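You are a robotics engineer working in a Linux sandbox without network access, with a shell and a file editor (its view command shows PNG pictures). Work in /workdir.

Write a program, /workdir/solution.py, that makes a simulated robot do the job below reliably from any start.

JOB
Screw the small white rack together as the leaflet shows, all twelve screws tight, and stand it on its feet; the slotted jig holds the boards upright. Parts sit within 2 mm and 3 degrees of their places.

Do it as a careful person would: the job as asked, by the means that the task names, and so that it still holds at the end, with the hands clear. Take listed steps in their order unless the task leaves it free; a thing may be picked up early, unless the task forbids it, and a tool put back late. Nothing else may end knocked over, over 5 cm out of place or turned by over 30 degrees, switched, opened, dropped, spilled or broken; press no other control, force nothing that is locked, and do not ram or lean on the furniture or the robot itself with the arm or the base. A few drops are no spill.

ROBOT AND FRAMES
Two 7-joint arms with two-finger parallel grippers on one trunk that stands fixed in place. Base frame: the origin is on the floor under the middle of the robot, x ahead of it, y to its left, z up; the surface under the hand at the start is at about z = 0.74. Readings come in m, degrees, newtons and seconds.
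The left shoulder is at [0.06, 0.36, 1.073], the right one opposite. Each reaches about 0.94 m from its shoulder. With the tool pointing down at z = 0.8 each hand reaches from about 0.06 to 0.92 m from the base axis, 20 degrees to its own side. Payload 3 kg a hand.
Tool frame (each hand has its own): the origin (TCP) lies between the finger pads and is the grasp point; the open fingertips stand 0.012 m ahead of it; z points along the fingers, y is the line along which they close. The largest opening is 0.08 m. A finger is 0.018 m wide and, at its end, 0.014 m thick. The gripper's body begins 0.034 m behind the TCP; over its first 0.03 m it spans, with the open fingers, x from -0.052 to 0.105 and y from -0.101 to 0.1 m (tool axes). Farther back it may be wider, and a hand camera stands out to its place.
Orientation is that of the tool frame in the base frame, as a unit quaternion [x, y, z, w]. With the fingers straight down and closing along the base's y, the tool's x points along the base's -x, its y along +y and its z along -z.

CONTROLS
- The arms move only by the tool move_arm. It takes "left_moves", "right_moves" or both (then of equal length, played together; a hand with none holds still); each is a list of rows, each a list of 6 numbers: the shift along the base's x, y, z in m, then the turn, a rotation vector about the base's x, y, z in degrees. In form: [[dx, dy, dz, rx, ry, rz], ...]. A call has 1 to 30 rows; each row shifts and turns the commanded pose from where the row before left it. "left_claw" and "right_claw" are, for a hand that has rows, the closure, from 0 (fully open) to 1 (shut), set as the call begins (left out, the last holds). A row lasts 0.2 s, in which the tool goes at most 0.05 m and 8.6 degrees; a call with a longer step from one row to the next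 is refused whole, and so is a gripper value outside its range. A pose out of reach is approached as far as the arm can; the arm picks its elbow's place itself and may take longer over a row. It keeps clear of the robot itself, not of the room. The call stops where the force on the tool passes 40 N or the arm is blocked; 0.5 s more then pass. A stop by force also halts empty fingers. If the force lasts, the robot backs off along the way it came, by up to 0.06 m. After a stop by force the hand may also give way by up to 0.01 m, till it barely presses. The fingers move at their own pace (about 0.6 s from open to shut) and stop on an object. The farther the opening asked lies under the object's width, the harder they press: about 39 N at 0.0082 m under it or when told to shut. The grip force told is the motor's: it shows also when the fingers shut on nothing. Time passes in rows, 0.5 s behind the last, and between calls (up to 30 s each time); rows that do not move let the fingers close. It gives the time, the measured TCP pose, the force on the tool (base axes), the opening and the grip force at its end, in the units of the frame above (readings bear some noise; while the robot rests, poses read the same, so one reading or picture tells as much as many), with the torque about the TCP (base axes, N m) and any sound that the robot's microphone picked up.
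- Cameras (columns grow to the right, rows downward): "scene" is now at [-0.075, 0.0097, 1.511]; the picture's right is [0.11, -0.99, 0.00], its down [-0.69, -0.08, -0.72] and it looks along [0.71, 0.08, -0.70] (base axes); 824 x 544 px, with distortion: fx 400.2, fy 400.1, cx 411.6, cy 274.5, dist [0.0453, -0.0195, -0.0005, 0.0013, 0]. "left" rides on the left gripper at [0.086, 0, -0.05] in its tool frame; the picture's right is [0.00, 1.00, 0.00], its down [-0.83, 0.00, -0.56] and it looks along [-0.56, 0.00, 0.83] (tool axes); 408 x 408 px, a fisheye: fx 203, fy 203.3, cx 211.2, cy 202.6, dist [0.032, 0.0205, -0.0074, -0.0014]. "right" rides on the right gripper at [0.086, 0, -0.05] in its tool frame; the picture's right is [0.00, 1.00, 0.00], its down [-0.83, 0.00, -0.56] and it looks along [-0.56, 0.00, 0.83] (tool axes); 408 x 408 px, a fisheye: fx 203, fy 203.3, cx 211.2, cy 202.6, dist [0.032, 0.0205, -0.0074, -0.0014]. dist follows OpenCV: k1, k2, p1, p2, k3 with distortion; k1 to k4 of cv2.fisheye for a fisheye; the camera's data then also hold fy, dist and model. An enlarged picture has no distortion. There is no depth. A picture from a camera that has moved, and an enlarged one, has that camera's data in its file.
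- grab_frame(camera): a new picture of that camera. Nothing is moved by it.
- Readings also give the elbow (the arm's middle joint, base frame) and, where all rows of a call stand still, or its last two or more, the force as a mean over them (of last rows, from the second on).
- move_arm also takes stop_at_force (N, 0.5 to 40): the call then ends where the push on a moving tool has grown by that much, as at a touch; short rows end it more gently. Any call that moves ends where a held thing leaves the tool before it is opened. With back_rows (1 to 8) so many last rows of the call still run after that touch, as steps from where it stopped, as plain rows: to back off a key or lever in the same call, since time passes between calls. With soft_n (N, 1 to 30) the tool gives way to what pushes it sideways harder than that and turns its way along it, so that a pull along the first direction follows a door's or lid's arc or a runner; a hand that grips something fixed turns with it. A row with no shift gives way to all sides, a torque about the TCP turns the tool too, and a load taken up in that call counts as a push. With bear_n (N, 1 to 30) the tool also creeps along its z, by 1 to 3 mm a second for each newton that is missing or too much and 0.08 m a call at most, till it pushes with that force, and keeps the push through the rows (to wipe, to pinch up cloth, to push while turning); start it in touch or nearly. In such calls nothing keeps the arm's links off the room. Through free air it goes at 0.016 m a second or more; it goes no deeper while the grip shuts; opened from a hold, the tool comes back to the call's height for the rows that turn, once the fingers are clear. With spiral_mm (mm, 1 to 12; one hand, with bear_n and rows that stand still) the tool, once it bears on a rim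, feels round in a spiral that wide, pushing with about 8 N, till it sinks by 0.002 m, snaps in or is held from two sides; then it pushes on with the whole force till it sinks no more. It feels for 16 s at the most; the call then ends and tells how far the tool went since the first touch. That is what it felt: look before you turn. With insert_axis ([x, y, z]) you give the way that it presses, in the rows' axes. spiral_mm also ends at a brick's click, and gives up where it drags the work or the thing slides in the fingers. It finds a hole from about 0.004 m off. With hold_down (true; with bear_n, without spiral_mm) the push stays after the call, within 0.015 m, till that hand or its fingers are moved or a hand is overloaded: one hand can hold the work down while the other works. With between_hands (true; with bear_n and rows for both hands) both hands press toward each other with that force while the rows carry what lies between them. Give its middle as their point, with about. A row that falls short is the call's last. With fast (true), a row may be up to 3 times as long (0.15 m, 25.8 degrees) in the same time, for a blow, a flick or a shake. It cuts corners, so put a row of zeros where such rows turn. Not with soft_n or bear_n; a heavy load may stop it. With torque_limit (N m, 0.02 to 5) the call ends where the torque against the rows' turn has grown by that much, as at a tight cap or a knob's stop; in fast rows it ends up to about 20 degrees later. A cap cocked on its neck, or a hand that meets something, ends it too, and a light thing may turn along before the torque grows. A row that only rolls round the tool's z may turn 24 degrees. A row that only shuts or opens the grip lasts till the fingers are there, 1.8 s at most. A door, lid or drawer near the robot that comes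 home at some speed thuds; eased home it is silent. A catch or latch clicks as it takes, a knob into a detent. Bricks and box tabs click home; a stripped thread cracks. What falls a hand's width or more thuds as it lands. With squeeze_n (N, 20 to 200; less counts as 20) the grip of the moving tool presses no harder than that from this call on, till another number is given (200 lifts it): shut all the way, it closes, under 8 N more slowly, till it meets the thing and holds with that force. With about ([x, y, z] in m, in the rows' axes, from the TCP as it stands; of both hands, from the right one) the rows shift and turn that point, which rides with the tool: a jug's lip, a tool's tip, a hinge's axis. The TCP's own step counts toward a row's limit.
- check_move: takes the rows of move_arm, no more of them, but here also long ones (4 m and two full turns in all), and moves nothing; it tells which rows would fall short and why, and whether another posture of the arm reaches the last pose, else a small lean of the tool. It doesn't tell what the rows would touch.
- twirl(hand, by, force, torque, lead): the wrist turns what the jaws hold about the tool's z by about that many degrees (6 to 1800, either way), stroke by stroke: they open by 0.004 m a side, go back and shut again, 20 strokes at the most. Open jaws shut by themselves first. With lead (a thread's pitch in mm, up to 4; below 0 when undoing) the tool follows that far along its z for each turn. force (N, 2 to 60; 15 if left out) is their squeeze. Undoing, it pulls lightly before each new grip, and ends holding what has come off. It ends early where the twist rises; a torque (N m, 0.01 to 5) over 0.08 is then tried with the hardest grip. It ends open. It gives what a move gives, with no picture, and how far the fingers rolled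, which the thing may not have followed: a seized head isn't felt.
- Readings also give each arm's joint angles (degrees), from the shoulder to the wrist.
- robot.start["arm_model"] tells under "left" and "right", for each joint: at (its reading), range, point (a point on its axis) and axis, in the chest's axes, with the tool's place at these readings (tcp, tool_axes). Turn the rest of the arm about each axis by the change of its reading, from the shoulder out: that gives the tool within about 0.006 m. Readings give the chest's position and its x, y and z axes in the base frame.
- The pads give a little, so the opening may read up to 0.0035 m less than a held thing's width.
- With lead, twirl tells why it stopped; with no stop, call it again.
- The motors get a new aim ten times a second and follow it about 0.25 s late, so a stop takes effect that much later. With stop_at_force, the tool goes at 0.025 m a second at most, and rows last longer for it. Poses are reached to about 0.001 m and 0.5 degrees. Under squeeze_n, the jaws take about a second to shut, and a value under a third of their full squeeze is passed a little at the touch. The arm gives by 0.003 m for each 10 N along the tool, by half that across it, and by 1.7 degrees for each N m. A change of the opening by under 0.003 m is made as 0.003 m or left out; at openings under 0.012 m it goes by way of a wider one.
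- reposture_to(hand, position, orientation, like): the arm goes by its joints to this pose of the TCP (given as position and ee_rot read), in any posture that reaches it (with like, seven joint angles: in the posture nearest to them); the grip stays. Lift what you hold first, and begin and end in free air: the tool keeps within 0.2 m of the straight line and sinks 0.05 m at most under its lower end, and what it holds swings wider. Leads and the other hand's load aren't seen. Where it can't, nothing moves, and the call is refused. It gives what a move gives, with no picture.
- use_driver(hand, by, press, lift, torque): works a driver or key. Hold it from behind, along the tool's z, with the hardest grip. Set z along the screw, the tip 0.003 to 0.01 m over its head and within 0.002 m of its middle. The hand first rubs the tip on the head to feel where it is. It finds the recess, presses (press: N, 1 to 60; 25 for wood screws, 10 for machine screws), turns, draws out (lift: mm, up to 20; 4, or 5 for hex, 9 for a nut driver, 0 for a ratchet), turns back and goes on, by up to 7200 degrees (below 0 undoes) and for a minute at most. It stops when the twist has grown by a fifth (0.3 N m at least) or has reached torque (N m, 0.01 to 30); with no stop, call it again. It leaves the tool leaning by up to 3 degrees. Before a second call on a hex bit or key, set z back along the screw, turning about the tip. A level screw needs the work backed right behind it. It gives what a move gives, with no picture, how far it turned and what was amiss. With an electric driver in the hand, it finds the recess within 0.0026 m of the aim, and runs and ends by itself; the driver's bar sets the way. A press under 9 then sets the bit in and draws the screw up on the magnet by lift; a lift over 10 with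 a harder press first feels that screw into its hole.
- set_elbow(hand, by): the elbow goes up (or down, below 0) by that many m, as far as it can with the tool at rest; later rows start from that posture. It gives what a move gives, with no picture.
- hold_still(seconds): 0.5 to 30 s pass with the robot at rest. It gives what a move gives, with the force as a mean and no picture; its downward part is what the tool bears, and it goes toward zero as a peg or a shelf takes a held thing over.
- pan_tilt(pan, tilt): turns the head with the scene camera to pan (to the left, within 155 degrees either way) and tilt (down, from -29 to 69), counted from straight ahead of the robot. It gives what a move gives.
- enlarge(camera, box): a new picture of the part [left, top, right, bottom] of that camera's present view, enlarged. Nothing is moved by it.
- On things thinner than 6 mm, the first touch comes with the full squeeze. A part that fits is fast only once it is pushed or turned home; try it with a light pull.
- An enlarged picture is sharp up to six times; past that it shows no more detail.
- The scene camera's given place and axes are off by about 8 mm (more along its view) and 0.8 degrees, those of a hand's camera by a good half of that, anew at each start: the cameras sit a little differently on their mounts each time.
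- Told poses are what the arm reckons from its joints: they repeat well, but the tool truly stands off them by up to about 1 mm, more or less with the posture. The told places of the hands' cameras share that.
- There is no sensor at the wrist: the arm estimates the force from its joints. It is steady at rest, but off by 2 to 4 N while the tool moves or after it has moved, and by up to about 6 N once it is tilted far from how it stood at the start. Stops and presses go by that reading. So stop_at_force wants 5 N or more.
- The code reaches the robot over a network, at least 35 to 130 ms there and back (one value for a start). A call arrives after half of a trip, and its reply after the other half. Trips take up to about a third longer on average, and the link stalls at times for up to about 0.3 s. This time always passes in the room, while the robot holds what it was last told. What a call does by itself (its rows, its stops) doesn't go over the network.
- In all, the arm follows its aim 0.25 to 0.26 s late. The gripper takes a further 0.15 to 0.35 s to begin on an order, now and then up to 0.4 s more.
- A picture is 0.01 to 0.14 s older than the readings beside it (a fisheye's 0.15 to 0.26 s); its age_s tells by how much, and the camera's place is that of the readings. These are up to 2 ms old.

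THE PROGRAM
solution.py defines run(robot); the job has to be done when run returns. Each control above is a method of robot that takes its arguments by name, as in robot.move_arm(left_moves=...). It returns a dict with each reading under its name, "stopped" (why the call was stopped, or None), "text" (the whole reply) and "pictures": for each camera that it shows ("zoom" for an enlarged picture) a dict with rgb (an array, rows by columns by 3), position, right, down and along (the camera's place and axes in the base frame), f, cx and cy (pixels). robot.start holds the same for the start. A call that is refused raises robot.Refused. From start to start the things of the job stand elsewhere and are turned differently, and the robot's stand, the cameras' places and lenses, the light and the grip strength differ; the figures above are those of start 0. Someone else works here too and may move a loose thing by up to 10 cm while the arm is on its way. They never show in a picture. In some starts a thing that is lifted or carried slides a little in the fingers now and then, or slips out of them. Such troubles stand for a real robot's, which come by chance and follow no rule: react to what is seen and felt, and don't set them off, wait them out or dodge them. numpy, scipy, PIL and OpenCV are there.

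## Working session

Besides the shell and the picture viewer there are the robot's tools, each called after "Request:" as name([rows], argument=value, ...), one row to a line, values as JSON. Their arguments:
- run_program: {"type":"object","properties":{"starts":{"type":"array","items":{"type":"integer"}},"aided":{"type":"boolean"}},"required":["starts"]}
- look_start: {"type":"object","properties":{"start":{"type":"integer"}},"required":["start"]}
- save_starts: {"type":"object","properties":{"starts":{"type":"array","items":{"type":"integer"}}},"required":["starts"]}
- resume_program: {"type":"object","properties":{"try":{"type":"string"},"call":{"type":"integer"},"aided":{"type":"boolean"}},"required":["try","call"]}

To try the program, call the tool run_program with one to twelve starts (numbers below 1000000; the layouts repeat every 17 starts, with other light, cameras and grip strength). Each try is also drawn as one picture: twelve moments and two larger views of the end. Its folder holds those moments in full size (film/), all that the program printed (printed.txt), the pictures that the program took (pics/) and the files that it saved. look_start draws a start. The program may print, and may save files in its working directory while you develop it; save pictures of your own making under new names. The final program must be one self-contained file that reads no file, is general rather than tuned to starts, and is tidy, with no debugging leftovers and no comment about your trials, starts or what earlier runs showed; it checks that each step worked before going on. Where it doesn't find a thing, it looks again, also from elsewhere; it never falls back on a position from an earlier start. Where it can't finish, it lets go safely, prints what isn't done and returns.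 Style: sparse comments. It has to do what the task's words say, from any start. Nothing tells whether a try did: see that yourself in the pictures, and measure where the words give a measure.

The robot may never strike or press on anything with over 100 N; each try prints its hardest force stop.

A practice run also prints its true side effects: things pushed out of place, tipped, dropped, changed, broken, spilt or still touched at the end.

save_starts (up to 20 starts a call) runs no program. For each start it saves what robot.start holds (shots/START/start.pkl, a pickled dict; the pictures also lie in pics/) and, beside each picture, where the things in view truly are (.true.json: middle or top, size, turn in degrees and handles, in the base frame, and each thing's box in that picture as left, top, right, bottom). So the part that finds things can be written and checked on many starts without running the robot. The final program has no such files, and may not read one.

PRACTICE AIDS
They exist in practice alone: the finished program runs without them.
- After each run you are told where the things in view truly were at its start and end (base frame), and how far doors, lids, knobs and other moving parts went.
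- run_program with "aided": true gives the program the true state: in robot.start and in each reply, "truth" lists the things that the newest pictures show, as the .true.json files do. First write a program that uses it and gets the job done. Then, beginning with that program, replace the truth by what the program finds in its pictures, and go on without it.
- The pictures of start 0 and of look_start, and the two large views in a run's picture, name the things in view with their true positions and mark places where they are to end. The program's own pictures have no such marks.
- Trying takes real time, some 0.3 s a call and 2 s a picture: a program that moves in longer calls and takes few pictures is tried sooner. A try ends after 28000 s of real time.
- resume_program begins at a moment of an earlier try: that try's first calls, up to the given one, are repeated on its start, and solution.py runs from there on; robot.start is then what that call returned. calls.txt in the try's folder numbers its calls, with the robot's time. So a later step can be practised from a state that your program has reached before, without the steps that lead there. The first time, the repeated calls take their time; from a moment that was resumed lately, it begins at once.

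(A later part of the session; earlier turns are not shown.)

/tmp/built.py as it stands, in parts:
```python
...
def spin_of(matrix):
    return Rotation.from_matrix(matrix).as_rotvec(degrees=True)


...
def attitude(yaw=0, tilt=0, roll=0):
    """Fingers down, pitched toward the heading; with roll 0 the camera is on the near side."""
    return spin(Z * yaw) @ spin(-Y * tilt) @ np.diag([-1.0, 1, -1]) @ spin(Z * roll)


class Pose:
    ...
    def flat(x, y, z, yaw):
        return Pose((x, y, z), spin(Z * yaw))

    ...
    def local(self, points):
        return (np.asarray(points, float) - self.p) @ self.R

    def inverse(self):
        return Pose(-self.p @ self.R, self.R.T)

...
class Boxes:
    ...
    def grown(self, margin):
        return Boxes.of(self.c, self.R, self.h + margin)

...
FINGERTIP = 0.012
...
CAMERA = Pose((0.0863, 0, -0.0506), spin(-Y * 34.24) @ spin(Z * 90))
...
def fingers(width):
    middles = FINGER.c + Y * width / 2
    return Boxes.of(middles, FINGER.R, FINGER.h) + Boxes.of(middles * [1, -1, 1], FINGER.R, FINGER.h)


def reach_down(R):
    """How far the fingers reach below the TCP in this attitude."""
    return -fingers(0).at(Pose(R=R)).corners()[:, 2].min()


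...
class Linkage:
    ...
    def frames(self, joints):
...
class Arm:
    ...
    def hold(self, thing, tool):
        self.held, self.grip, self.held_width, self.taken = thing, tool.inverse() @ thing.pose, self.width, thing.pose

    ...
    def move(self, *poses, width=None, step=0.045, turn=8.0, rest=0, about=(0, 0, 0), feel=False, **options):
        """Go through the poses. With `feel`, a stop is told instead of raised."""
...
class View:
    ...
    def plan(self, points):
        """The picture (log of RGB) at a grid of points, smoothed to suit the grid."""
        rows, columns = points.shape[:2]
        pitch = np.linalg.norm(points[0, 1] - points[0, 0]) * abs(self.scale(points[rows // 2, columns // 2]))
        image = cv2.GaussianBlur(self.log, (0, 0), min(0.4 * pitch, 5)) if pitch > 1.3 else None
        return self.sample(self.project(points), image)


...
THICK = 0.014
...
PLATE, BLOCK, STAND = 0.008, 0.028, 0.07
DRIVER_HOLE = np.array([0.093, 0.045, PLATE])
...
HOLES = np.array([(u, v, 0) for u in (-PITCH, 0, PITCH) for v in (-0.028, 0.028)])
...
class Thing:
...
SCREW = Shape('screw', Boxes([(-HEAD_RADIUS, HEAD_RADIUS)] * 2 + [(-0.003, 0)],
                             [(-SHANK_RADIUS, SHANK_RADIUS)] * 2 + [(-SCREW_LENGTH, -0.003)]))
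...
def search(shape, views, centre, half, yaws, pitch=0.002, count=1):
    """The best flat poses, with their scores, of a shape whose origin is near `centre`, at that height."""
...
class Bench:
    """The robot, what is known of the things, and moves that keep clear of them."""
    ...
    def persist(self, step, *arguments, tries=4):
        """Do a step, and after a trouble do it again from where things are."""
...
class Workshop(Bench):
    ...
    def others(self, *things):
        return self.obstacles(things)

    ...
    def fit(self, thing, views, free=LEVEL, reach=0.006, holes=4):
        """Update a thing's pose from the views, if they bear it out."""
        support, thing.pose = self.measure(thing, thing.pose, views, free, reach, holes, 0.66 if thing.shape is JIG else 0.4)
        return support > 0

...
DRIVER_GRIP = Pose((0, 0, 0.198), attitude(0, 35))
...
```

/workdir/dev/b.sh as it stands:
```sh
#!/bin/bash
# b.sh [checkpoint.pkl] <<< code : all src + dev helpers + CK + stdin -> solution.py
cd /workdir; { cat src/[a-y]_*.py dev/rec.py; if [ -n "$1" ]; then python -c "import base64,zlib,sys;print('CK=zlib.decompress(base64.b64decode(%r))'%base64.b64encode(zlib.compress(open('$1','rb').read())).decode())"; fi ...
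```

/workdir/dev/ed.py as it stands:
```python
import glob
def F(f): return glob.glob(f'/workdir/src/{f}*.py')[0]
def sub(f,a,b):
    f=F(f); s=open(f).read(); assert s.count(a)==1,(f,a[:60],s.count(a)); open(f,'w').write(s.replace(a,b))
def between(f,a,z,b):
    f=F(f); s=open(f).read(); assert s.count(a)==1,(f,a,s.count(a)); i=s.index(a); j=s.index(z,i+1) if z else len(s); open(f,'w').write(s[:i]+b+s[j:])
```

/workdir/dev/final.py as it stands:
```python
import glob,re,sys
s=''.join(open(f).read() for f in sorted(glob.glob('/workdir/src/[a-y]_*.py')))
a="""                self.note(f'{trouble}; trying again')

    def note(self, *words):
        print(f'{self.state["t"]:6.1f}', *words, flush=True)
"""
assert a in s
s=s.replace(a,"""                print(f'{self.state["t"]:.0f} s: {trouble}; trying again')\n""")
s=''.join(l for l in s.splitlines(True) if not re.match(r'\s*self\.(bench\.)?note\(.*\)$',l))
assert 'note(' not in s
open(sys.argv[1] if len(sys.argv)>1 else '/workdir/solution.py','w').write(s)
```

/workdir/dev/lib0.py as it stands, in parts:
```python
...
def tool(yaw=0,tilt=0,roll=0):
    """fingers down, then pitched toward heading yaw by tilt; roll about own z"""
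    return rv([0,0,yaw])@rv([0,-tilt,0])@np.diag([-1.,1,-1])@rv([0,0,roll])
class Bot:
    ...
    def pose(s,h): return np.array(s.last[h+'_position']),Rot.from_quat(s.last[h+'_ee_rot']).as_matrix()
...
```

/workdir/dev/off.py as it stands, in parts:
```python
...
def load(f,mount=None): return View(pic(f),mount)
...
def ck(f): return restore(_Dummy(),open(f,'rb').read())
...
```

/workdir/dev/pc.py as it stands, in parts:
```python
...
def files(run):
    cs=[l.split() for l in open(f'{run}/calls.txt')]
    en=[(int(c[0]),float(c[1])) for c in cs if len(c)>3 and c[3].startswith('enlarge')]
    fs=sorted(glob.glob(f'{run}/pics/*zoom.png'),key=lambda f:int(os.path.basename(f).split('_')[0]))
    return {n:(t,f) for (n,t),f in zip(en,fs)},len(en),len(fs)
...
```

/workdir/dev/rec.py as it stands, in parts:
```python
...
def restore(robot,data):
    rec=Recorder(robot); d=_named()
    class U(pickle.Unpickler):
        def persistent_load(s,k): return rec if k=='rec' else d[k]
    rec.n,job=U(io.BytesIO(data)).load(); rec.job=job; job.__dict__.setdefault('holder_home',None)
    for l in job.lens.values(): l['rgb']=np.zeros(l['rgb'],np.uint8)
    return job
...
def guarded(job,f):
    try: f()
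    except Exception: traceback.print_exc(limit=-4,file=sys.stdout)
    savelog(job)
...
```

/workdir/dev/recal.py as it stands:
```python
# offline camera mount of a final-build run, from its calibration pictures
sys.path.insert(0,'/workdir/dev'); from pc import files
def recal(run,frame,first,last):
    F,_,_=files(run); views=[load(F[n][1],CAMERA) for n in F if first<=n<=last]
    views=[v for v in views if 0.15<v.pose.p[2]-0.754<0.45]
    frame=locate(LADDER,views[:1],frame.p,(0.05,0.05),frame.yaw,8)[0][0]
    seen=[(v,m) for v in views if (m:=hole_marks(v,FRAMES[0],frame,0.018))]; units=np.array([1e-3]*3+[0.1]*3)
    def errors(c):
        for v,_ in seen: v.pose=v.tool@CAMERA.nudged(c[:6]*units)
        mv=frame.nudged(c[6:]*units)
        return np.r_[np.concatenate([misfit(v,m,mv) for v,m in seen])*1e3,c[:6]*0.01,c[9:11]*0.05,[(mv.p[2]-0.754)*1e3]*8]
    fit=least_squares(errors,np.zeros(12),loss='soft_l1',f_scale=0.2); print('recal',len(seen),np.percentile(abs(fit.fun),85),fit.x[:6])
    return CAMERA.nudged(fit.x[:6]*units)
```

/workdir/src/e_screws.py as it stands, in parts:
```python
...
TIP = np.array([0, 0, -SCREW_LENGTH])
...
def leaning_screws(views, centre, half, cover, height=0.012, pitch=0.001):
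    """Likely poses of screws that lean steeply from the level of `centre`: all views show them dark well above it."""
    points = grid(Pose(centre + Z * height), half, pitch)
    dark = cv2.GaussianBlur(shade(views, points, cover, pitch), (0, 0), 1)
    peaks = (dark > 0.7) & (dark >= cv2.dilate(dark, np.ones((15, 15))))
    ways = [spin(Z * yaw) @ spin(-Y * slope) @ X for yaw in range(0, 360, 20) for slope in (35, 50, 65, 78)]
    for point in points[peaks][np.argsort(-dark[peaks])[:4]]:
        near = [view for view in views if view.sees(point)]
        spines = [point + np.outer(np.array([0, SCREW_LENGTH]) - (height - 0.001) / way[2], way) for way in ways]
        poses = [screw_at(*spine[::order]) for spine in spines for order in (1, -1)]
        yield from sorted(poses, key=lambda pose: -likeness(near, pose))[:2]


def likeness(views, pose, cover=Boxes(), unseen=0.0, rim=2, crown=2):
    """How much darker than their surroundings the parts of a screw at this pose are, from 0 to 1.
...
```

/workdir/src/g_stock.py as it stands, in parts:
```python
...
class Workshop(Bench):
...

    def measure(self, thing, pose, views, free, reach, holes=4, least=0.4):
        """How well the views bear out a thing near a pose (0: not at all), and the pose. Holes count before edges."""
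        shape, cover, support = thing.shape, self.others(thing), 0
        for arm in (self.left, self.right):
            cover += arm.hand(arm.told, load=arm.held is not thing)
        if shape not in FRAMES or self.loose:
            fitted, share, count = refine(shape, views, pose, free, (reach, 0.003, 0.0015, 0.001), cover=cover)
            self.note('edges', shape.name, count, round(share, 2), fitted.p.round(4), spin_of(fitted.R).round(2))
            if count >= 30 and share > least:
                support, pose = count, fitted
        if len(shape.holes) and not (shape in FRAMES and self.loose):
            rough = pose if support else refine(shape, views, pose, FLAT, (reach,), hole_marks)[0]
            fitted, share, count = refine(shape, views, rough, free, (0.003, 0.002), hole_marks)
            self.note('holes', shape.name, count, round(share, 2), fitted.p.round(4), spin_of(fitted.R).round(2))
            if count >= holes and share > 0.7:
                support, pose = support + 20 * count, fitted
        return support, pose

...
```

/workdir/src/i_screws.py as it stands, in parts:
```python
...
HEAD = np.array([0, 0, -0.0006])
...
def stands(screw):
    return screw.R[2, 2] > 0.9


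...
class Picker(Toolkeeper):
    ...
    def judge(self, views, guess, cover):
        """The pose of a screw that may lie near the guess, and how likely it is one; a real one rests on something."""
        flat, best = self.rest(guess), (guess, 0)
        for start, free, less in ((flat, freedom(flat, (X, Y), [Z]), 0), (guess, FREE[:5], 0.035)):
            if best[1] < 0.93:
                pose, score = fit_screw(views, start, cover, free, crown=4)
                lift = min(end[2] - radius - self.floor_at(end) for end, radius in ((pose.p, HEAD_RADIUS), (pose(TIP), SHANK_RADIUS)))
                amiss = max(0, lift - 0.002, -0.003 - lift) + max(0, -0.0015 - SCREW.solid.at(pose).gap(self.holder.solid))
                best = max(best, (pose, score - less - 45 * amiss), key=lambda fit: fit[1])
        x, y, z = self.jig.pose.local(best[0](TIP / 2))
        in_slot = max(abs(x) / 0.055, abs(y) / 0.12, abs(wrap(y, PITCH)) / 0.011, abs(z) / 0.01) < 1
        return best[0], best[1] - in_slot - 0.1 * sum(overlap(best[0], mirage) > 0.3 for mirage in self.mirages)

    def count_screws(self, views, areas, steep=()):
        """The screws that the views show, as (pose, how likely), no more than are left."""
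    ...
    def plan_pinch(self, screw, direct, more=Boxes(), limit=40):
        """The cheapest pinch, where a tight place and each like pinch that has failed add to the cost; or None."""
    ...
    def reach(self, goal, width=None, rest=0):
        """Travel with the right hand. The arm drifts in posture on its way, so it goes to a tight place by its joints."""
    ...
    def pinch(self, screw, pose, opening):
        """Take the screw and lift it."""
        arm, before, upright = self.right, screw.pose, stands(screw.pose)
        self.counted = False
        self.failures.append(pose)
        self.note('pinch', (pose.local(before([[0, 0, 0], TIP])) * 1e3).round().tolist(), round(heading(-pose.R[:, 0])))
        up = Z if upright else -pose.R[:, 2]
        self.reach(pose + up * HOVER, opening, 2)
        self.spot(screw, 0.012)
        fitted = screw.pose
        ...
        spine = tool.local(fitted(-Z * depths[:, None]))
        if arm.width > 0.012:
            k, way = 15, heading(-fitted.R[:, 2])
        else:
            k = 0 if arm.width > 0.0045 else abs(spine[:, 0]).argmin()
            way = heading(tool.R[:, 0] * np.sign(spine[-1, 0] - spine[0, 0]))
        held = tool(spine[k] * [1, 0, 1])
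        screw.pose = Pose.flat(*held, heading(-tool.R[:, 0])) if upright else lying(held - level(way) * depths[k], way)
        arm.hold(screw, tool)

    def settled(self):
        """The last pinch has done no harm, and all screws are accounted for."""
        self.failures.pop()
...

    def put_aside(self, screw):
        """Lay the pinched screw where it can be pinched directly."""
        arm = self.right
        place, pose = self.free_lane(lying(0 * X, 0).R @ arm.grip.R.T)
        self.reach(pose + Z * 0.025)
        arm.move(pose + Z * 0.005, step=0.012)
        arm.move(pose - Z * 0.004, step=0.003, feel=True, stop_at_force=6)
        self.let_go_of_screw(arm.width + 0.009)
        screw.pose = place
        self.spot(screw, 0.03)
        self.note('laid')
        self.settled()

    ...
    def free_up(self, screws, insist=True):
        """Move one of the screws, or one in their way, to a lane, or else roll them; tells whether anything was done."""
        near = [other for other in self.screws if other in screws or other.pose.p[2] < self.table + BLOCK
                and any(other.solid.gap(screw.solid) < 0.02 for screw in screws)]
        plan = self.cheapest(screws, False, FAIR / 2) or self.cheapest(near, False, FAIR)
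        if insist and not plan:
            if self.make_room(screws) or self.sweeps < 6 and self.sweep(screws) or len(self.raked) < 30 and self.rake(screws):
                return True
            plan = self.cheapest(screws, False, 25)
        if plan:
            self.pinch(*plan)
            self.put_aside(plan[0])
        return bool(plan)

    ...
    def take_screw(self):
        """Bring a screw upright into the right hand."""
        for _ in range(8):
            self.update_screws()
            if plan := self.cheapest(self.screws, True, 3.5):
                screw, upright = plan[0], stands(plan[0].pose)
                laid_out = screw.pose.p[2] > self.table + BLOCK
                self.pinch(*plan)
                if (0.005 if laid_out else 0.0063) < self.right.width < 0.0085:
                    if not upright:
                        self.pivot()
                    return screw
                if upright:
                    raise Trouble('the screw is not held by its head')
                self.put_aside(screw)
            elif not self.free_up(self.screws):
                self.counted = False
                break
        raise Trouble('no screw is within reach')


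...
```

```bash
cd /workdir; cat > /tmp/m2.py <<'EOT'
exec(open('/workdir/dev/off.py').read()); exec(open('/workdir/dev/recal.py').read())
Bench.note=lambda s,*a:None
run='/workdir/runs/059_start125'
mount=recal(run,Pose.flat(0.672,0.068,0.754,-90),37,56)
pickle.dump((mount.p,mount.R),open('/tmp/mount125.pkl','wb'))
F,_,_=files(run)
j=ck('/workdir/runs/058_start104/ck_4.pkl'); j.table=0.74; j.table_front=0.57
j.holder.pose=Pose.flat(0.78,-0.25,0.74,0); j.things=[j.holder,j.driver,j.hand_driver]; j.used=11; j.failures=[]; j.mirages=[]; j.loose=[]
for a,b in((1277,1330),(1335,1388),(2688,2744),(2748,2803)):
    views=[load(F[n][1],mount) for n in F if a<=n<=b]
    print(j.fit(j.holder,views[:20],reach=0.008),j.holder.pose.p,j.holder.pose.yaw)
    j.hand_driver.pose,j.driver.pose=j.holder.pose,j.holder.pose@Pose(DRIVER_HOLE)
    h=j.holder.pose; cover=j.others().grown([0.0012,0.0012,-0.001]); t=time.process_time()
    for area in [(h.p,(0.18,0.13)),(h(Z*PLATE),(0.15,0.1))]:
        for g in leaning_screws(views,*area,cover):
            p,s=j.judge(views,g,cover); print('  ',h.local(g.p),h.local(g(TIP)),round(likeness(views,g,cover),2),'->',h.local(p.p),h.local(p(TIP)),round(s,2))
    print('cpu',time.process_time()-t)
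    found=j.count_screws(views,[],[(h.p,(0.18,0.13))])
    if found:
        sc=Thing(SCREW,found[0][0]); j.things.append(sc)
        for d in(True,False):
            pl=j.plan_pinch(sc,d); print('plan',d,pl and (pl[0],h.local(pl[1](Z*FINGERTIP)),spin_of(pl[1].R@attitude().T),pl[2]))
        j.things.remove(sc)
EOT
python3 /tmp/m2.py
```

```text
recal 9 0.24346557655316994 [-0.7003  2.0683 -1.1605  1.5391  1.3096  2.1459]
True [ 0.7803 -0.2492  0.739 ] 0.4325838593043386
   [-0.1409  0.0065  0.0282] [-0.1527  0.0109  0.001 ] 0.93 -> [-0.1426  0.0069  0.0294] [-0.1517  0.0098  0.001 ] 0.94
   [-0.1443  0.0078  0.0303] [-0.1501  0.0099  0.001 ] 0.9 -> [-0.1432  0.0074  0.0303] [-0.1497  0.0086  0.0011] 0.95
   [-0.1098 -0.0932  0.0182] [-0.1344 -0.093   0.001 ] 0.69 -> [-0.1111 -0.0947  0.0182] [-0.1362 -0.0905  0.0022] 0.68
   [-0.1344 -0.093   0.001 ] [-0.1098 -0.0932  0.0182] 0.64 -> [-0.1344 -0.093   0.001 ] [-0.1098 -0.0932  0.0182] 0.0
   [-0.1022 -0.0932  0.0282] [-0.1148 -0.0931  0.001 ] 0.73 -> [-0.1013 -0.094   0.0282] [-0.1146 -0.0923  0.0013] 0.71
   [-0.1003 -0.0967  0.024 ] [-0.1184 -0.09    0.001 ] 0.6 -> [-0.1001 -0.0943  0.024 ] [-0.1193 -0.092   0.001 ] 0.76
   [-0.1016 -0.0932  0.0303] [-0.0954 -0.0933  0.001 ] 0.7 -> [-0.1035 -0.0943  0.0303] [-0.0973 -0.092   0.0011] 0.66
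   [-0.1014 -0.0946  0.0303] [-0.0955 -0.0925  0.001 ] 0.7 -> [-0.1034 -0.0943  0.0303] [-0.0974 -0.0914  0.0011] 0.64
   [-0.1423  0.0094  0.0383] [-0.1481  0.0073  0.009 ] 0.84 -> [-0.1428  0.0083  0.0357] [-0.1476  0.0073  0.0061] 0.72
   [-0.1477  0.0096  0.009 ] [-0.143   0.0056  0.0383] 0.84 -> [-0.1496  0.009   0.0062] [-0.1413  0.0067  0.035 ] 0.66
   [-0.1349 -0.09    0.009 ] [-0.1318 -0.0954  0.0383] 0.55 -> [-0.1349 -0.09    0.009 ] [-0.1318 -0.0954  0.0383] 0.0
   [-0.1341 -0.0897  0.009 ] [-0.1331 -0.0958  0.0383] 0.6 -> [-0.1341 -0.0897  0.009 ] [-0.1331 -0.0958  0.0383] 0.0
   [-0.1146 -0.0898  0.009 ] [-0.105  -0.0981  0.0362] 0.48 -> [-0.1158 -0.092   0.009 ] [-0.104  -0.0966  0.0362] 0.34
   [-0.1084 -0.0932  0.009 ] [-0.1146 -0.0931  0.0383] 0.65 -> [-0.108  -0.0904  0.009 ] [-0.1136 -0.093   0.0383] 0.2
   [-0.0897 -0.0933  0.032 ] [-0.1089 -0.0932  0.009 ] 0.62 -> [-0.0888 -0.0942  0.0284] [-0.1085 -0.0928  0.0059] 0.51
   [-0.1034 -0.0946  0.0383] [-0.0975 -0.0925  0.009 ] 0.58 -> [-0.1049 -0.0958  0.0383] [-0.0993 -0.0931  0.009 ] 0.38
cpu 4.4128019620000005
plan True None
plan False None
True [ 0.78   -0.2492  0.7389] 0.41509539422438246
   [-0.1317 -0.0871  0.001 ] [-0.117  -0.0996  0.024 ] 0.37 -> [-0.1371 -0.0902  0.0056] [-0.1179 -0.0957  0.028 ] 0.22
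   [-0.1228 -0.0965  0.0303] [-0.1258 -0.0911  0.001 ] 0.57 -> [-0.1206 -0.0957  0.0347] [-0.1236 -0.0915  0.0051] 0.5
   [-0.1409  0.0064  0.0282] [-0.1527  0.0109  0.001 ] 0.95 -> [-0.1426  0.0069  0.0298] [-0.1517  0.0097  0.0013] 0.9
   [-0.144   0.009   0.0303] [-0.1503  0.0091  0.001 ] 0.86 -> [-0.1426  0.0069  0.0298] [-0.1517  0.0097  0.0013] 0.9
   [-0.0847 -0.0959  0.0303] [-0.0799 -0.0919  0.001 ] 0.63 -> [-0.0886 -0.0947  0.0303] [-0.0822 -0.093   0.0011] 0.47
   [-0.0888 -0.0959  0.0282] [-0.0768 -0.0917  0.001 ] 0.66 -> [-0.0924 -0.0942  0.0282] [-0.079  -0.0932  0.0014] 0.48
   [-0.0501 -0.0936  0.0282] [-0.0628 -0.0935  0.001 ] 0.59 -> [-0.0448 -0.094   0.0263] [-0.0627 -0.0925  0.0023] 0.58
   [-0.054  -0.1001  0.0282] [-0.0602 -0.0891  0.001 ] 0.46 -> [-0.0532 -0.0976  0.0282] [-0.0637 -0.0906  0.001 ] 0.42
   [-0.1477  0.0096  0.009 ] [-0.143   0.0055  0.0383] 0.89 -> [-0.1478  0.0091  0.009 ] [-0.1423  0.006   0.0383] 0.82
   [-0.1499  0.0114  0.009 ] [-0.1402  0.0032  0.0362] 0.84 -> [-0.1503  0.0094  0.009 ] [-0.1384  0.0051  0.0362] 0.68
   [-0.124  -0.0986  0.032 ] [-0.1387 -0.0861  0.009 ] 0.2 -> [-0.1219 -0.0962  0.0302] [-0.141  -0.0905  0.0077] 0.32
   [-0.1368 -0.092   0.009 ] [-0.1241 -0.0921  0.0362] 0.36 -> [-0.1359 -0.0902  0.0058] [-0.123  -0.0966  0.0321] 0.22
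   [-0.1134 -0.0952  0.0262] [-0.1364 -0.0866  0.009 ] 0.16 -> [-0.113  -0.0951  0.0262] [-0.1372 -0.0911  0.009 ] 0.35
   [-0.1336 -0.0819  0.009 ] [-0.1149 -0.0979  0.0262] 0.16 -> [-0.139  -0.0908  0.009 ] [-0.1149 -0.0956  0.0262] 0.2
   [ 0.0637 -0.0791  0.009 ] [ 0.0867 -0.0877  0.0262] 0.48 -> [ 0.0637 -0.0791  0.009 ] [ 0.0867 -0.0877  0.0262] 0.0
   [ 0.077  -0.092   0.0362] [ 0.0793 -0.0795  0.009 ] 0.7 -> [ 0.077  -0.092   0.0362] [ 0.0793 -0.0795  0.009 ] 0.0
cpu 4.482442287999998
plan True None
plan False None
True [ 0.7801 -0.249   0.7391] 0.45142184357080584
   [-0.1409  0.0065  0.0282] [-0.1527  0.011   0.001 ] 0.94 -> [-0.1424  0.0069  0.0292] [-0.1517  0.01    0.0008] 0.95
   [-0.1443  0.0078  0.0303] [-0.1501  0.01    0.001 ] 0.9 -> [-0.1432  0.0075  0.0303] [-0.1497  0.0087  0.0011] 0.97
   [-0.1024 -0.0945  0.0303] [-0.0965 -0.0924  0.001 ] 0.73 -> [-0.1045 -0.0945  0.0303] [-0.0984 -0.0921  0.0011] 0.7
   [-0.1017 -0.0957  0.0303] [-0.0969 -0.0917  0.001 ] 0.68 -> [-0.1039 -0.0945  0.0303] [-0.0977 -0.0924  0.0011] 0.71
   [-0.1109 -0.0931  0.0182] [-0.1354 -0.0929  0.001 ] 0.65 -> [-0.1109 -0.0934  0.0182] [-0.136  -0.0904  0.0022] 0.48
   [-0.1234 -0.0944  0.0303] [-0.1175 -0.0923  0.001 ] 0.76 -> [-0.1231 -0.0941  0.0303] [-0.1172 -0.0911  0.0011] 0.57
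   [-0.0372 -0.0937  0.0282] [-0.0499 -0.0936  0.001 ] 0.64 -> [-0.0355 -0.0941  0.0282] [-0.0487 -0.0922  0.0013] 0.58
   [-0.0523 -0.0936  0.0282] [-0.0396 -0.0937  0.001 ] 0.62 -> [-0.0542 -0.0941  0.0282] [-0.0409 -0.093   0.0013] 0.56
   [-0.1488  0.0115  0.009 ] [-0.1392  0.0032  0.0362] 0.91 -> [-0.1502  0.0103  0.009 ] [-0.1388  0.0046  0.0362] 0.69
   [-0.1471  0.009   0.009 ] [-0.1413  0.0068  0.0383] 0.9 -> [-0.1499  0.0082  0.007 ] [-0.1409  0.0081  0.0356] 0.78
   [-0.1349 -0.0899  0.009 ] [-0.1318 -0.0953  0.0383] 0.57 -> [-0.1349 -0.0899  0.009 ] [-0.1318 -0.0953  0.0383] 0.0
   [-0.1376 -0.0886  0.009 ] [-0.128  -0.0968  0.0362] 0.34 -> [-0.1389 -0.09    0.0119] [-0.1267 -0.0967  0.0385] 0.45
   [-0.1066 -0.0899  0.009 ] [-0.097  -0.0981  0.0362] 0.47 -> [-0.1103 -0.09    0.009 ] [-0.0996 -0.0969  0.0362] 0.04
   [-0.1005 -0.094   0.009 ] [-0.1064 -0.0918  0.0383] 0.64 -> [-0.0992 -0.091   0.009 ] [-0.1051 -0.0932  0.0383] 0.27
   [ 0.0795 -0.0885  0.0362] [ 0.0893 -0.0804  0.009 ] 0.73 -> [ 0.0782 -0.0881  0.0362] [ 0.0889 -0.0807  0.0091] 0.67
   [ 0.0696 -0.0836  0.009 ] [ 0.0942 -0.0837  0.0262] 0.76 -> [ 0.0679 -0.0824  0.0119] [ 0.0936 -0.0857  0.027 ] 0.72
cpu 4.593508323000002
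plan True None
plan False None
True [ 0.7801 -0.2489  0.7391] 0.41383440992372483
   [-0.1056 -0.0831  0.001 ] [-0.1245 -0.0988  0.0182] 0.36 -> [-0.1056 -0.0831  0.001 ] [-0.1245 -0.0988  0.0182] 0.0
   [-0.1235 -0.098   0.0282] [-0.1137 -0.0899  0.001 ] 0.61 -> [-0.1235 -0.098   0.0282] [-0.1137 -0.0899  0.001 ] 0.0
   [-0.1256 -0.0957  0.0282] [-0.1375 -0.0913  0.001 ] 0.65 -> [-0.1235 -0.0955  0.0331] [-0.1371 -0.0911  0.0067] 0.36
   [-0.1308 -0.0964  0.0303] [-0.1338 -0.091   0.001 ] 0.66 -> [-0.1308 -0.0964  0.0303] [-0.1338 -0.091   0.001 ] 0.0
   [-0.1409  0.0064  0.0282] [-0.1527  0.0109  0.001 ] 0.95 -> [-0.1426  0.0069  0.0295] [-0.152   0.01    0.0012] 0.9
   [-0.1422  0.0042  0.0282] [-0.1518  0.0124  0.001 ] 0.85 -> [-0.1426  0.0069  0.0296] [-0.152   0.01    0.0012] 0.9
   [-0.0806 -0.096   0.0282] [-0.0925 -0.0916  0.001 ] 0.66 -> [-0.0766 -0.0942  0.0282] [-0.0897 -0.092   0.0013] 0.52
   [-0.0907 -0.0959  0.0303] [-0.0859 -0.0919  0.001 ] 0.62 -> [-0.0937 -0.0945  0.0303] [-0.0873 -0.093   0.0011] 0.48
   [-0.1477  0.0096  0.009 ] [-0.143   0.0055  0.0383] 0.88 -> [-0.1479  0.0095  0.009 ] [-0.1427  0.006   0.0383] 0.81
   [-0.1481  0.0089  0.009 ] [-0.1423  0.0067  0.0383] 0.84 -> [-0.1481  0.0089  0.009 ] [-0.1422  0.0069  0.0383] 0.74
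   [-0.1212 -0.0956  0.032 ] [-0.1393 -0.0888  0.009 ] 0.22 -> [-0.1192 -0.0952  0.0273] [-0.1418 -0.0909  0.008 ] 0.47
   [-0.123  -0.0986  0.032 ] [-0.1377 -0.0861  0.009 ] 0.22 -> [-0.1205 -0.0951  0.032 ] [-0.1398 -0.0919  0.0093] 0.31
   [ 0.086  -0.0802  0.009 ] [ 0.0796 -0.0911  0.0362] 0.6 -> [ 0.083  -0.0823  0.0151] [ 0.0749 -0.0915  0.0425] 0.32
   [ 0.0739 -0.088   0.032 ] [ 0.0921 -0.0815  0.009 ] 0.69 -> [ 0.0722 -0.0892  0.032 ] [ 0.0903 -0.0815  0.0093] 0.56
cpu 3.8504726689999984
plan True None
plan False None
```

```bash
cd /workdir; cat > /tmp/e3.py <<'EOT'
exec(open('/workdir/dev/ed.py').read())
sub('e_s','np.argsort(-dark[peaks])[:4]','np.argsort(-dark[peaks])[:8]')
sub('i_s','return screw.R[2, 2] > 0.9\n','return screw.R[2, 2] > 0.999\n')
sub('i_s','''                best = max(best, (pose, score - less - 45 * amiss), key''','''                best = max(best, (pose, score - less - 45 * amiss - 0.1 * (abs(pose.R[2, 2]) > 0.55)), key''')
sub('i_s','''        """Take the screw and lift it."""''','''        """Take the screw and lift it; gives how far it hangs below the fingers."""''')
sub('i_s','''        arm.hold(screw, tool)

    def settled''','''        arm.hold(screw, tool)
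        return max(0, tool.p[2] - reach_down(tool.R) - fitted([HEAD, TIP])[:, 2].min())

    def settled''')
sub('i_s','''    def put_aside(self, screw):''','''    def put_aside(self, screw, hanging):''')
sub('i_s','''        self.reach(pose + Z * 0.025)
        arm.move(pose + Z * 0.005, step=0.012)''','''        self.reach(pose + Z * (0.025 + hanging))
        arm.move(pose + Z * (0.005 + hanging), step=0.012)''')
sub('i_s','''            self.pinch(*plan)
            self.put_aside(plan[0])''','''            self.put_aside(plan[0], self.pinch(*plan))''')
sub('i_s','''                self.pinch(*plan)
                if (0.005''','''                hanging = self.pinch(*plan)
                if (0.005''')
sub('i_s','''                self.put_aside(screw)
''','''                self.put_aside(screw, hanging)
''')
sub('g_','''    def measure(self, thing,''','''    def mistaken(self, thing, pose):
        """Whether a frame seen at this pose is the other one, whose holes show under it."""
        return thing in self.frames and any((abs(other.pose.p - pose.p) < [0.06, 0.06, THICK / 2]).all()
                                            for other in self.frames if other is not thing)

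    def measure(self, thing,''')
sub('g_','if count >= holes and share > 0.7:','if count >= holes and share > 0.7 and not self.mistaken(thing, fitted):')
EOT
python3 /tmp/e3.py; grep -n "stands(" src/*.py | cut -c1-170; sed -i "s/; print('  ',h.local(g.p)/\n            if s>0.62: print('  ',h.local(g.p)/" /tmp/m2.py; python3 /tmp/m2.py
```

```text
src/i_screws.py:21:def stands(screw):
src/i_screws.py:40:    if stands(screw):
src/i_screws.py:122:        guesses = [screw.pose for screw in self.screws if not stands(screw.pose)]
src/i_screws.py:193:        arm, pose, upright = self.right, screw.pose, stands(screw.pose)
src/i_screws.py:221:        arm, before, upright = self.right, screw.pose, stands(screw.pose)
src/i_screws.py:367:            if not stands(screw.pose) and (stroke := self.plan_stroke(screw)):
src/i_screws.py:503:                screw, upright = plan[0], stands(plan[0].pose)
recal 9 0.24346557655316994 [-0.7003  2.0683 -1.1605  1.5391  1.3096  2.1459]
True [ 0.7803 -0.2492  0.739 ] 0.4325838593043386
   [-0.1409  0.0065  0.0282] [-0.1527  0.0109  0.001 ] 0.93 -> [-0.1426  0.0069  0.0294] [-0.1517  0.0098  0.001 ] 0.84
   [-0.1443  0.0078  0.0303] [-0.1501  0.0099  0.001 ] 0.9 -> [-0.1432  0.0074  0.0303] [-0.1497  0.0086  0.0011] 0.85
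   [-0.1098 -0.0932  0.0182] [-0.1344 -0.093   0.001 ] 0.69 -> [-0.1111 -0.0947  0.0182] [-0.1362 -0.0905  0.0022] 0.68
   [-0.1003 -0.0967  0.024 ] [-0.1184 -0.09    0.001 ] 0.6 -> [-0.1001 -0.0943  0.024 ] [-0.1193 -0.092   0.001 ] 0.66
   [-0.1423  0.0094  0.0383] [-0.1481  0.0073  0.009 ] 0.84 -> [-0.1428  0.0083  0.0357] [-0.1476  0.0073  0.0061] 0.62
cpu 8.317811265
plan True None
plan False (np.float64(2.334596189211802), array([-0.1379,  0.0067,  0.028 ]), array([ 0.    ,  0.    , -7.0674]), 0.013)
True [ 0.78   -0.2492  0.7389] 0.41509539422438246
   [-0.1409  0.0064  0.0282] [-0.1527  0.0109  0.001 ] 0.95 -> [-0.1426  0.0069  0.0298] [-0.1517  0.0097  0.0013] 0.8
   [-0.144   0.009   0.0303] [-0.1503  0.0091  0.001 ] 0.86 -> [-0.1426  0.0069  0.0298] [-0.1517  0.0097  0.0013] 0.8
   [-0.1477  0.0096  0.009 ] [-0.143   0.0055  0.0383] 0.89 -> [-0.1478  0.0091  0.009 ] [-0.1423  0.006   0.0383] 0.72
cpu 4.990303350000001
plan True None
plan False (np.float64(1.5173461004094502), array([-0.1399,  0.0062,  0.028 ]), array([  0.    ,   0.    , 165.4151]), 0.013)
True [ 0.7801 -0.249   0.7391] 0.45142184357080584
   [-0.1409  0.0065  0.0282] [-0.1527  0.011   0.001 ] 0.94 -> [-0.1424  0.0069  0.0292] [-0.1517  0.01    0.0008] 0.85
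   [-0.1443  0.0078  0.0303] [-0.1501  0.01    0.001 ] 0.9 -> [-0.1432  0.0075  0.0303] [-0.1497  0.0087  0.0011] 0.87
   [-0.1471  0.009   0.009 ] [-0.1413  0.0068  0.0383] 0.9 -> [-0.1499  0.0082  0.007 ] [-0.1409  0.0081  0.0356] 0.68
   [ 0.0696 -0.0836  0.009 ] [ 0.0942 -0.0837  0.0262] 0.76 -> [ 0.0679 -0.0824  0.0119] [ 0.0936 -0.0857  0.027 ] 0.72
cpu 7.769003534000003
plan True None
plan False (np.float64(2.296191206255916), array([-0.1379,  0.0068,  0.028 ]), array([  0.    ,   0.    , 172.9514]), 0.013)
True [ 0.7801 -0.2489  0.7391] 0.41383440992372483
   [-0.1409  0.0064  0.0282] [-0.1527  0.0109  0.001 ] 0.95 -> [-0.1426  0.0069  0.0295] [-0.152   0.01    0.0012] 0.8
   [-0.1422  0.0042  0.0282] [-0.1518  0.0124  0.001 ] 0.85 -> [-0.1426  0.0069  0.0296] [-0.152   0.01    0.0012] 0.8
   [-0.1477  0.0096  0.009 ] [-0.143   0.0055  0.0383] 0.88 -> [-0.1479  0.0095  0.009 ] [-0.1427  0.006   0.0383] 0.71
   [-0.1481  0.0089  0.009 ] [-0.1423  0.0067  0.0383] 0.84 -> [-0.1481  0.0089  0.009 ] [-0.1422  0.0069  0.0383] 0.64
cpu 5.536127462000003
plan True None
plan False (np.float64(1.7882457161971128), array([-0.1399,  0.0062,  0.028 ]), array([  0.    ,   0.    , 165.4138]), 0.013)
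```

```bash
cd /workdir; awk '$2<50' runs/059_start126/calls.txt | awk '{printf "%s:%s ", $1,substr($4,1,1)}'; echo; ls runs/*start{91,74,57,108,40}/ck_11.pkl 2>/dev/null; cat > /tmp/m3.py <<'EOT'
exec(open('/workdir/dev/off.py').read()); exec(open('/workdir/dev/recal.py').read())
run='/workdir/runs/059_start126'
m=recal(run,Pose.flat(0.718,-0.006,0.754,79),8,28); print(m.p.tolist(),m.R.tolist())
run='/workdir/runs/059_start125'
m=recal(run,Pose.flat(0.672,0.068,0.754,-90),8,26); print(m.p.tolist(),m.R.tolist())
m=recal(run,Pose.flat(0.672,0.068,0.754,-90),37,56); print(m.p.tolist(),m.R.tolist())
EOT
python3 /tmp/m3.py | tee /tmp/m3.out
```

```text
1:p 2:g 3:m 4:m 5:e 6:e 7:m 8:e 9:m 10:e 11:m 12:e 13:m 14:m 15:e 16:m 17:e 18:s 19:m 20:e 21:m 22:e 23:m 24:e 25:m 26:e 27:s 28:m 29:m 30:m 31:e 32:m 33:m 34:e 35:e 
runs/050_start57/ck_11.pkl
runs/051_start74/ck_11.pkl
recal 9 0.18689253616084328 [ 2.3133 -1.7588 -2.0726  1.5044 -5.1131 -1.4336]
[0.08892013741633294, 0.002313275630058833, -0.051323791052870736] [[-0.0029412166251604173, -0.8281661434274685, -0.560474966546444], [0.9999570510836513, 0.002490283537215646, -0.008927176260843404], [0.008788926717852032, -0.5604771515132243, 0.8281232501257106]]
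recal 9 0.30784138368838065 [-0.4509  2.0153  3.367   1.5243 -0.6428  5.2161]
[0.08273946450063865, -0.000450854295940437, -0.048950492415788485] [[-0.008162793335198676, -0.8281448192275729, -0.5604547503514422], [0.9999579305213331, -0.009105249130919224, -0.0011097863561714027], [-0.004184016307244229, -0.5604402312689504, 0.8281843038736886]]
recal 9 0.24346557655316994 [-0.7003  2.0683 -1.1605  1.5391  1.3096  2.1459]
[0.08524313192297452, -0.0007003464480774275, -0.052723170008550625] [[-0.0018155591589469194, -0.8281930518538705, -0.5604399812699951], [0.9999903741684398, -0.0037422586994981734, 0.0022906484429870777], [-0.003994410520176017, -0.5604304277613753, 0.8281918740991112]]
```

```bash
cd /workdir; dev/b.sh runs/058_start109/ck_7.pkl <<'EOT'
def run(robot):
    j=restore(robot,CK); j.state=robot.start; j.robot.n=390
    for a in(j.left,j.right): a.offset=np.zeros(3); a.given=CAMERA; a.aim=a.told
    j.left.mount=Pose([0.08892013741633294, 0.002313275630058833, -0.051323791052870736],[[-0.0029412166251604173, -0.8281661434274685, -0.560474966546444], [0.9999570510836513, 0.002490283537215646, -0.008927176260843404], [0.008788926717852032, -0.5604771515132243, 0.8281232501257106]])
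    j.frames[1].pose=Pose.flat(0.899,0.2607,0.772,-177); j.frames[0].pose=j.frames[1].pose+Z*0.014
    def go():
        j.persist(j.lay_frame,j.frames[0]); print(j.frames[0].pose.p)
    guarded(j,go)
EOT
```

```text
(no output)
```

Request:
resume_program(try="059_start126", call=390)

```text
start 126: the program ran to its end; ended at 594 s after 34 calls; force stops 0; side effects: none; picture: runs/060_start126/film.png
truly, at the start (base frame, m): small ladder frame middle [0.722, 0.014, 0.747], turned 79.0 degrees; small shelf board middle [0.842, 0.465, 0.795], turned -2.0 degrees; small shelf board middle [0.84, 0.415, 0.795], turned -2.0 degrees; small shelf board middle [0.838, 0.365, 0.795], turned -2.0 degrees; small ladder frame middle [0.876, 0.261, 0.765], turned -177.0 degrees; black screw middle [0.681, -0.185, 0.743], turned -136.0 degrees; shelf board insert middle [0.838, 0.34, 0.755], turned -92.0 degrees; slotted jig middle [0.89, 0.005, 0.76], turned -89.0 degrees
truly, at the end (base frame, m): small ladder frame middle [0.72, 0.024, 0.925], turned 93.0 degrees; small shelf board middle [0.716, 0.104, 0.833], turned -87.0 degrees; small shelf board middle [0.721, 0.004, 0.833], turned 95.0 degrees; small shelf board middle [0.727, -0.096, 0.833], turned 93.0 degrees; small ladder frame middle [0.868, 0.26, 0.765], turned -178.0 degrees; black screw middle [0.766, -0.347, 0.77], turned 85.0 degrees; slotted jig middle [0.721, 0.004, 0.76], turned -87.0 degrees; electric cross screwdriver middle [0.924, -0.257, 0.901], turned -89.0 degrees; way bar (green end pushed in: it drives in; red: o middle [0.919, -0.257, 0.85], slid to 0.005 (shut -0.005, open 0.005); desk fan speed dial middle [0.4, -0.795, 0.997], turned to 0.0 degrees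 (shut 0.0, open 120.0); electric cross screwdriver shaft middle [0.923, -0.255, 0.797], turned to -21.1 degrees (shut 0.0, open 360.0); rack leaflet middle [1.103, -0.098, 0.873], turned -86.0 degrees; cross screwdriver middle [0.923, -0.345, 0.843], turned -90.0 degrees; desk fan middle [0.4, -0.865, 1.149], turned -180.0 degrees; screw holder middle [0.83, -0.3, 0.775], turned -90.0 degrees
truly, parts that move: desk fan speed dial turns from 0 (shut) to 120 (open) degrees: 0 at the start, 0 to 0 on the way, 0 at the end; desk fan vanes turns from 0 (shut) to 180 (open) degrees: 0 at the start, 0 to 0 on the way, 0 at the end; way bar (green end pushed in: it drives in; red: o slides from -5 (shut) to 5 (open) mm: 5 at the start, 5 to 5 on the way, 5 at the end; electric cross screwdriver shaft turns from 0 (shut) to 360 (open) degrees: -0.1 at the start, -21.1 to -0.1 on the way, -21.1 at the end
[0.7201 0.0032 0.9324]
```

```bash
cd /workdir; dev/b.sh runs/051_start74/ck_11.pkl <<'EOT'
def run(robot):
    j=restore(robot,CK); j.state=robot.start; j.robot.n=1272
    for a in(j.left,j.right): a.offset=np.zeros(3); a.given=CAMERA; a.aim=a.told; a.taken=Pose()
    j.left.mount=Pose([0.08273946450063865, -0.000450854295940437, -0.048950492415788485],[[-0.008162793335198676, -0.8281448192275729, -0.5604547503514422], [0.9999579305213331, -0.009105249130919224, -0.0011097863561714027], [-0.004184016307244229, -0.5604402312689504, 0.8281843038736886]])
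    j.right.mount=Pose([0.08524313192297452, -0.0007003464480774275, -0.052723170008550625],[[-0.0018155591589469194, -0.8281930518538705, -0.5604399812699951], [0.9999903741684398, -0.0037422586994981734, 0.0022906484429870777], [-0.003994410520176017, -0.5604304277613753, 0.8281918740991112]])
    for k,v in dict(proven_grip=DRIVER_GRIP.inverse(),sweeps=0,offered=False,mirages=[],frame_moved=True,failures=[],used=11,counted=False).items(): j.__dict__[k]=v
    j.things=[t for t in j.things if t.shape is not SCREW]
    print(j.frame.pose.p,j.frame.pose.yaw)
    j.frame.pose=Pose.flat(0.661,0.071,0.938,-90)
    j.loose=sorted(range(len(HOLES)), key=lambda k: j.frame.pose(HOLES[k]) @ [0.3, 1, 0])[:5]
    def go():
        j.persist(j.set_screw,[k for k in range(6) if k not in j.loose][0],tries=5); print('ok')
    guarded(j,go)
EOT
```

```text
(no output)
```

Request:
resume_program(try="059_start125", call=1272)

```text
start 125: the program ran to its end; ended at 2042 s after 150 calls; force stops 0; side effects: none; picture: runs/061_start125/film.png
truly, at the start (base frame, m): small ladder frame middle [0.672, 0.048, 0.747], turned -90.0 degrees; small shelf board middle [0.767, 0.519, 0.795], turned 4.0 degrees; small shelf board middle [0.771, 0.47, 0.795], turned 4.0 degrees; small shelf board middle [0.774, 0.42, 0.795], turned 4.0 degrees; small ladder frame middle [0.781, 0.313, 0.765], turned 4.0 degrees; black screw middle [0.627, -0.35, 0.743], turned 177.0 degrees; black screw middle [0.67, -0.146, 0.743], turned -65.0 degrees; slotted jig middle [0.851, 0.052, 0.76], turned -86.0 degrees; shelf board insert middle [0.775, 0.395, 0.755], turned -86.0 degrees; desk fan speed dial middle [0.35, -0.745, 0.997], turned to 0.0 degrees (shut 0.0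, open 120.0); screw holder middle [0.78, -0.25, 0.775], turned -90.0 degrees; cross screwdriver middle [0.874, -0.295, 0.843], turned -90.0 degrees
truly, at the end (base frame, m): small ladder frame middle [0.66, 0.051, 0.747], turned -90.0 degrees; small shelf board middle [0.66, -0.029, 0.839], turned 90.0 degrees; small shelf board middle [0.66, 0.071, 0.839], turned 90.0 degrees; small shelf board middle [0.66, 0.171, 0.839], turned 88.0 degrees; small ladder frame middle [0.661, 0.051, 0.931], turned -90.0 degrees; black screw middle [0.69, 0.171, 0.938], turned 3.0 degrees; black screw middle [0.689, 0.071, 0.936], turned -36.0 degrees; black screw middle [0.633, 0.071, 0.936], turned 42.0 degrees; black screw middle [0.634, 0.171, 0.938], turned 10.0 degrees; black screw middle [0.688, 0.071, 0.755], turned -110.0 degrees; slotted jig middle [0.842, 0.049, 0.76], turned -90.0 degrees; shelf board insert middle [0.775, 0.395, 0.755], turned -86.0 degrees; electric cross screwdriver middle [0.87, -0.201, 0.901], turned -90.0 degrees; way bar (green end pushed in: it drives in; red: o middle [0.866, -0.201, 0.85], slid to 0.005 (shut -0.005, open 0.005)
truly, parts that move: desk fan speed dial turns from 0 (shut) to 120 (open) degrees: 0 at the start, 0 to 0 on the way, 0 at the end; way bar (green end pushed in: it drives in; red: o slides from -5 (shut) to 5 (open) mm: 5 at the start, 5 to 5 on the way, 5 at the end; electric cross screwdriver shaft turns from 0 (shut) to 360 (open) degrees: -16488.5 at the start, -16488.5 to -16488.5 on the way, -16488.5 at the end
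[0.6648 0.0704 0.9382] -87.66643184897967
ok
```

```bash
cd /workdir; cat runs/061_start125/notes.txt | cut -c1-200
```

```text
1840.5 #1295 elbow [  3.2  39.9 -12.1  73.4  11.1  52.9  -8.2] [-5.4517 39.1376  0.2673 73.9877  0.6605 51.8925 -3.    ] [ 0.4412 -0.2995 -0.5289]
1842.6 #1300 edges holder 529 0.65 [ 0.7795 -0.2491  0.7393] [0.   0.   0.48]
1842.6 #1300 holes holder 12 1.0 [ 0.78   -0.2491  0.7392] [0.   0.   0.44]
1882.1 #1332 screws 1 [(np.float64(-0.143), np.float64(0.007), np.float64(0.03), 170, np.float64(0.84))]
1919.7 #1338 edges second frame 437 0.97 [0.6628 0.0704 0.938 ] [ -0.    -0.   -90.41]
1923.2 #1339 cost True 3.5 None
1923.2 #1339 cost False 2.4 [-0.143  0.007  0.03 ]
1923.2 #1339 pinch [[-5.0, 0.0, 10.0], [-12.0, -0.0, 39.0]] 173
1929.1 #1341 spot 0.87 [1.091  0.0971 0.    ] -10
1934.1 #1345 down [0.1155 0.0222 0.0365]
1936.5 #1347 width 0.0
1942.0 #1351 the fingers missed the screw; trying again
1960.3 #1374 elbow [ 13.1  27.1 -16.   95.1  10.1  44.3  -6.1] [-1.8541 26.1167  1.2658 95.3115 -0.6529 43.579   0.    ] [ 0.2188  0.564  -0.1488]
1962.2 #1379 edges holder 576 0.69 [ 0.7797 -0.2491  0.7395] [0.   0.   0.33]
1962.2 #1379 holes holder 12 1.0 [ 0.7801 -0.249   0.7393] [0.  0.  0.4]
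1962.2 #1379 screws 1 [(np.float64(-0.159), np.float64(0.009), np.float64(0.005), -120, np.float64(1.0))]
1980.1 #1380 cost True 3.5 None
1980.1 #1380 cost False 2.5 [-0.159  0.009  0.005]
1980.1 #1380 pinch [[-23.0, -0.0, 7.0], [7.0, 0.0, 9.0]] 60
1983.9 #1382 swung [  9.8  25.5   0.4 125.3  -0.5  29.2 -49.9] [  9.9766  30.9783   0.2174 124.0271  -0.2649  24.995  -50.    ]
1985.1 #1384 spot 0.95 [0.4633 1.1235 0.    ] 0
1990.2 #1388 down [ 0.261  -0.1646  1.3862]
1993.3 #1390 width 0.0028
2004.0 #1397 spot 0.81 [ 3.1227 -0.9833  0.    ] 0
2004.0 #1397 laid
2004.0 #1397 cost True 0.0 [-0.076 -0.051  0.032]
2004.0 #1397 pinch [[1.0, 0.0, 8.0], [-29.0, -0.0, 10.0]] 0
2005.4 #1398 elbow [  -9.1   42.4   15.8   98.5  -16.2   41.3 -165.5] [   4.974    41.1269    0.2353   98.7945   -0.4014   40.2035 -175.    ] [-0.0693 -0.2113  0.1242]
2011.2 #1400 spot 1.0 [-0.687  -0.5936  0.    ] 0
2016.4 #1404 down [ 0.351   0.422  -0.1222]
2018.8 #1406 width 0.0067
2020.0 #1407 elbow [ 13.   38.5  -8.1 104.3   8.2  37.9  -0.2] [  5.1052  38.1571   0.1582 104.3898  -0.1438  37.5675   5.    ] [ 0.5 -0.3  0.5]
2028.7 #1411 pivoted [ 15.4  28.   -6.3 135.2  10.1  -8.   -0.2]
2034.5 #1415 hole [-0.449   0.4453 -0.4961] [-0.5797  0.1465 -0.7922]
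2034.5 #1415 in hand 1.0 [ 2.3449  1.1937 -0.7864] [-2.3102  1.6982 -0.0065]
2038.1 #1419 in 14.292604756353523 0.013
```

```bash
cd /workdir; cat > /tmp/m4.py <<'EOT'
import glob,re,numpy as np
from scipy.spatial.transform import Rotation as Ro
rows=[]
for f in sorted(glob.glob('/workdir/runs/0[45]*/notes.txt')):
    L=open(f).read().splitlines()
    for i,l in enumerate(L):
        if re.search(r'STEP (7|10) ',l):
            for k in range(i+1,len(L)):
                if ' misses ' in L[k]:
                    seg=[x for x in L[i:k] if re.search(r'holes (first|second) frame',x)]
                    out=[]
                    for x in seg:
                        m=re.search(r'frame (\d+) ([\d.]+) \[(.*?)\] \[(.*?)\]',x); p=np.array(m[3].split(),float); R=Ro.from_rotvec(np.array(m[4].split(),float),degrees=True).as_matrix()
                        if p[2]>0.9: out.append((int(m[1]),p,np.degrees(np.arcsin(R[2,:2])).round(1)))
                    if out: rows.append((f.split('/')[-2],l.split()[3],out[0][0],out[0][2].tolist(),((out[0][1]-out[-1][1])*1e3).round(1).tolist(),float(L[k].split()[3])))
                    break
print(len(rows), 'count hist',np.bincount([r[2] for r in rows]))
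for r in rows:
    if max(map(abs,r[3]))>3 or r[5]>3.5: print(r)
EOT
python3 /tmp/m4.py
```

```text
Traceback (most recent call last):
  File "/tmp/m4.py", line 15, in <module>
    if out: rows.append((f.split('/')[-2],l.split()[3],out[0][0],out[0][2].tolist(),((out[0][1]-out[-1][1])*1e3).round(1).tolist(),float(L[k].split()[3])))
                                                                                                                                   ~~~~~^^^^^^^^^^^^^^^^^
ValueError: could not convert string to float: '[-1.392'
```

```bash
cd /workdir; sed -i 's/float(L\[k\].split()\[3\])/float(L[k].split()[3].strip("[") or 0)/' /tmp/m4.py; python3 /tmp/m4.py
```

```text
117 count hist [ 4  4  3  5 20 33 37  0  0  0  4  0  5  0  0  0  2]
('055_start98', '7', 0, [-0.4, 0.4], [-2.8, 1.5, 20.0], 4.2)
```

```bash
cd /workdir; for k in s1 s2 k4; do timeout 250 python3 /tmp/$k.py 2>&1 | tail -1 | cut -c1-150; done; python3 dev/final.py && python3 -m py_compile solution.py && python3 dev/lint.py | grep -v "undefined top\|__"; awk 'length>135' solution.py; cp solution.py /tmp/solution_062.py
```

```text
['jig', 'holder', 'driver', 'hand driver', 'insert', 'backdrop', 'backdrop', 'rack']
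TypeError: <lambda>() takes 2 positional arguments but 3 were given
True
unused screw_marks 860 {'shape'}
attr never read set()
```

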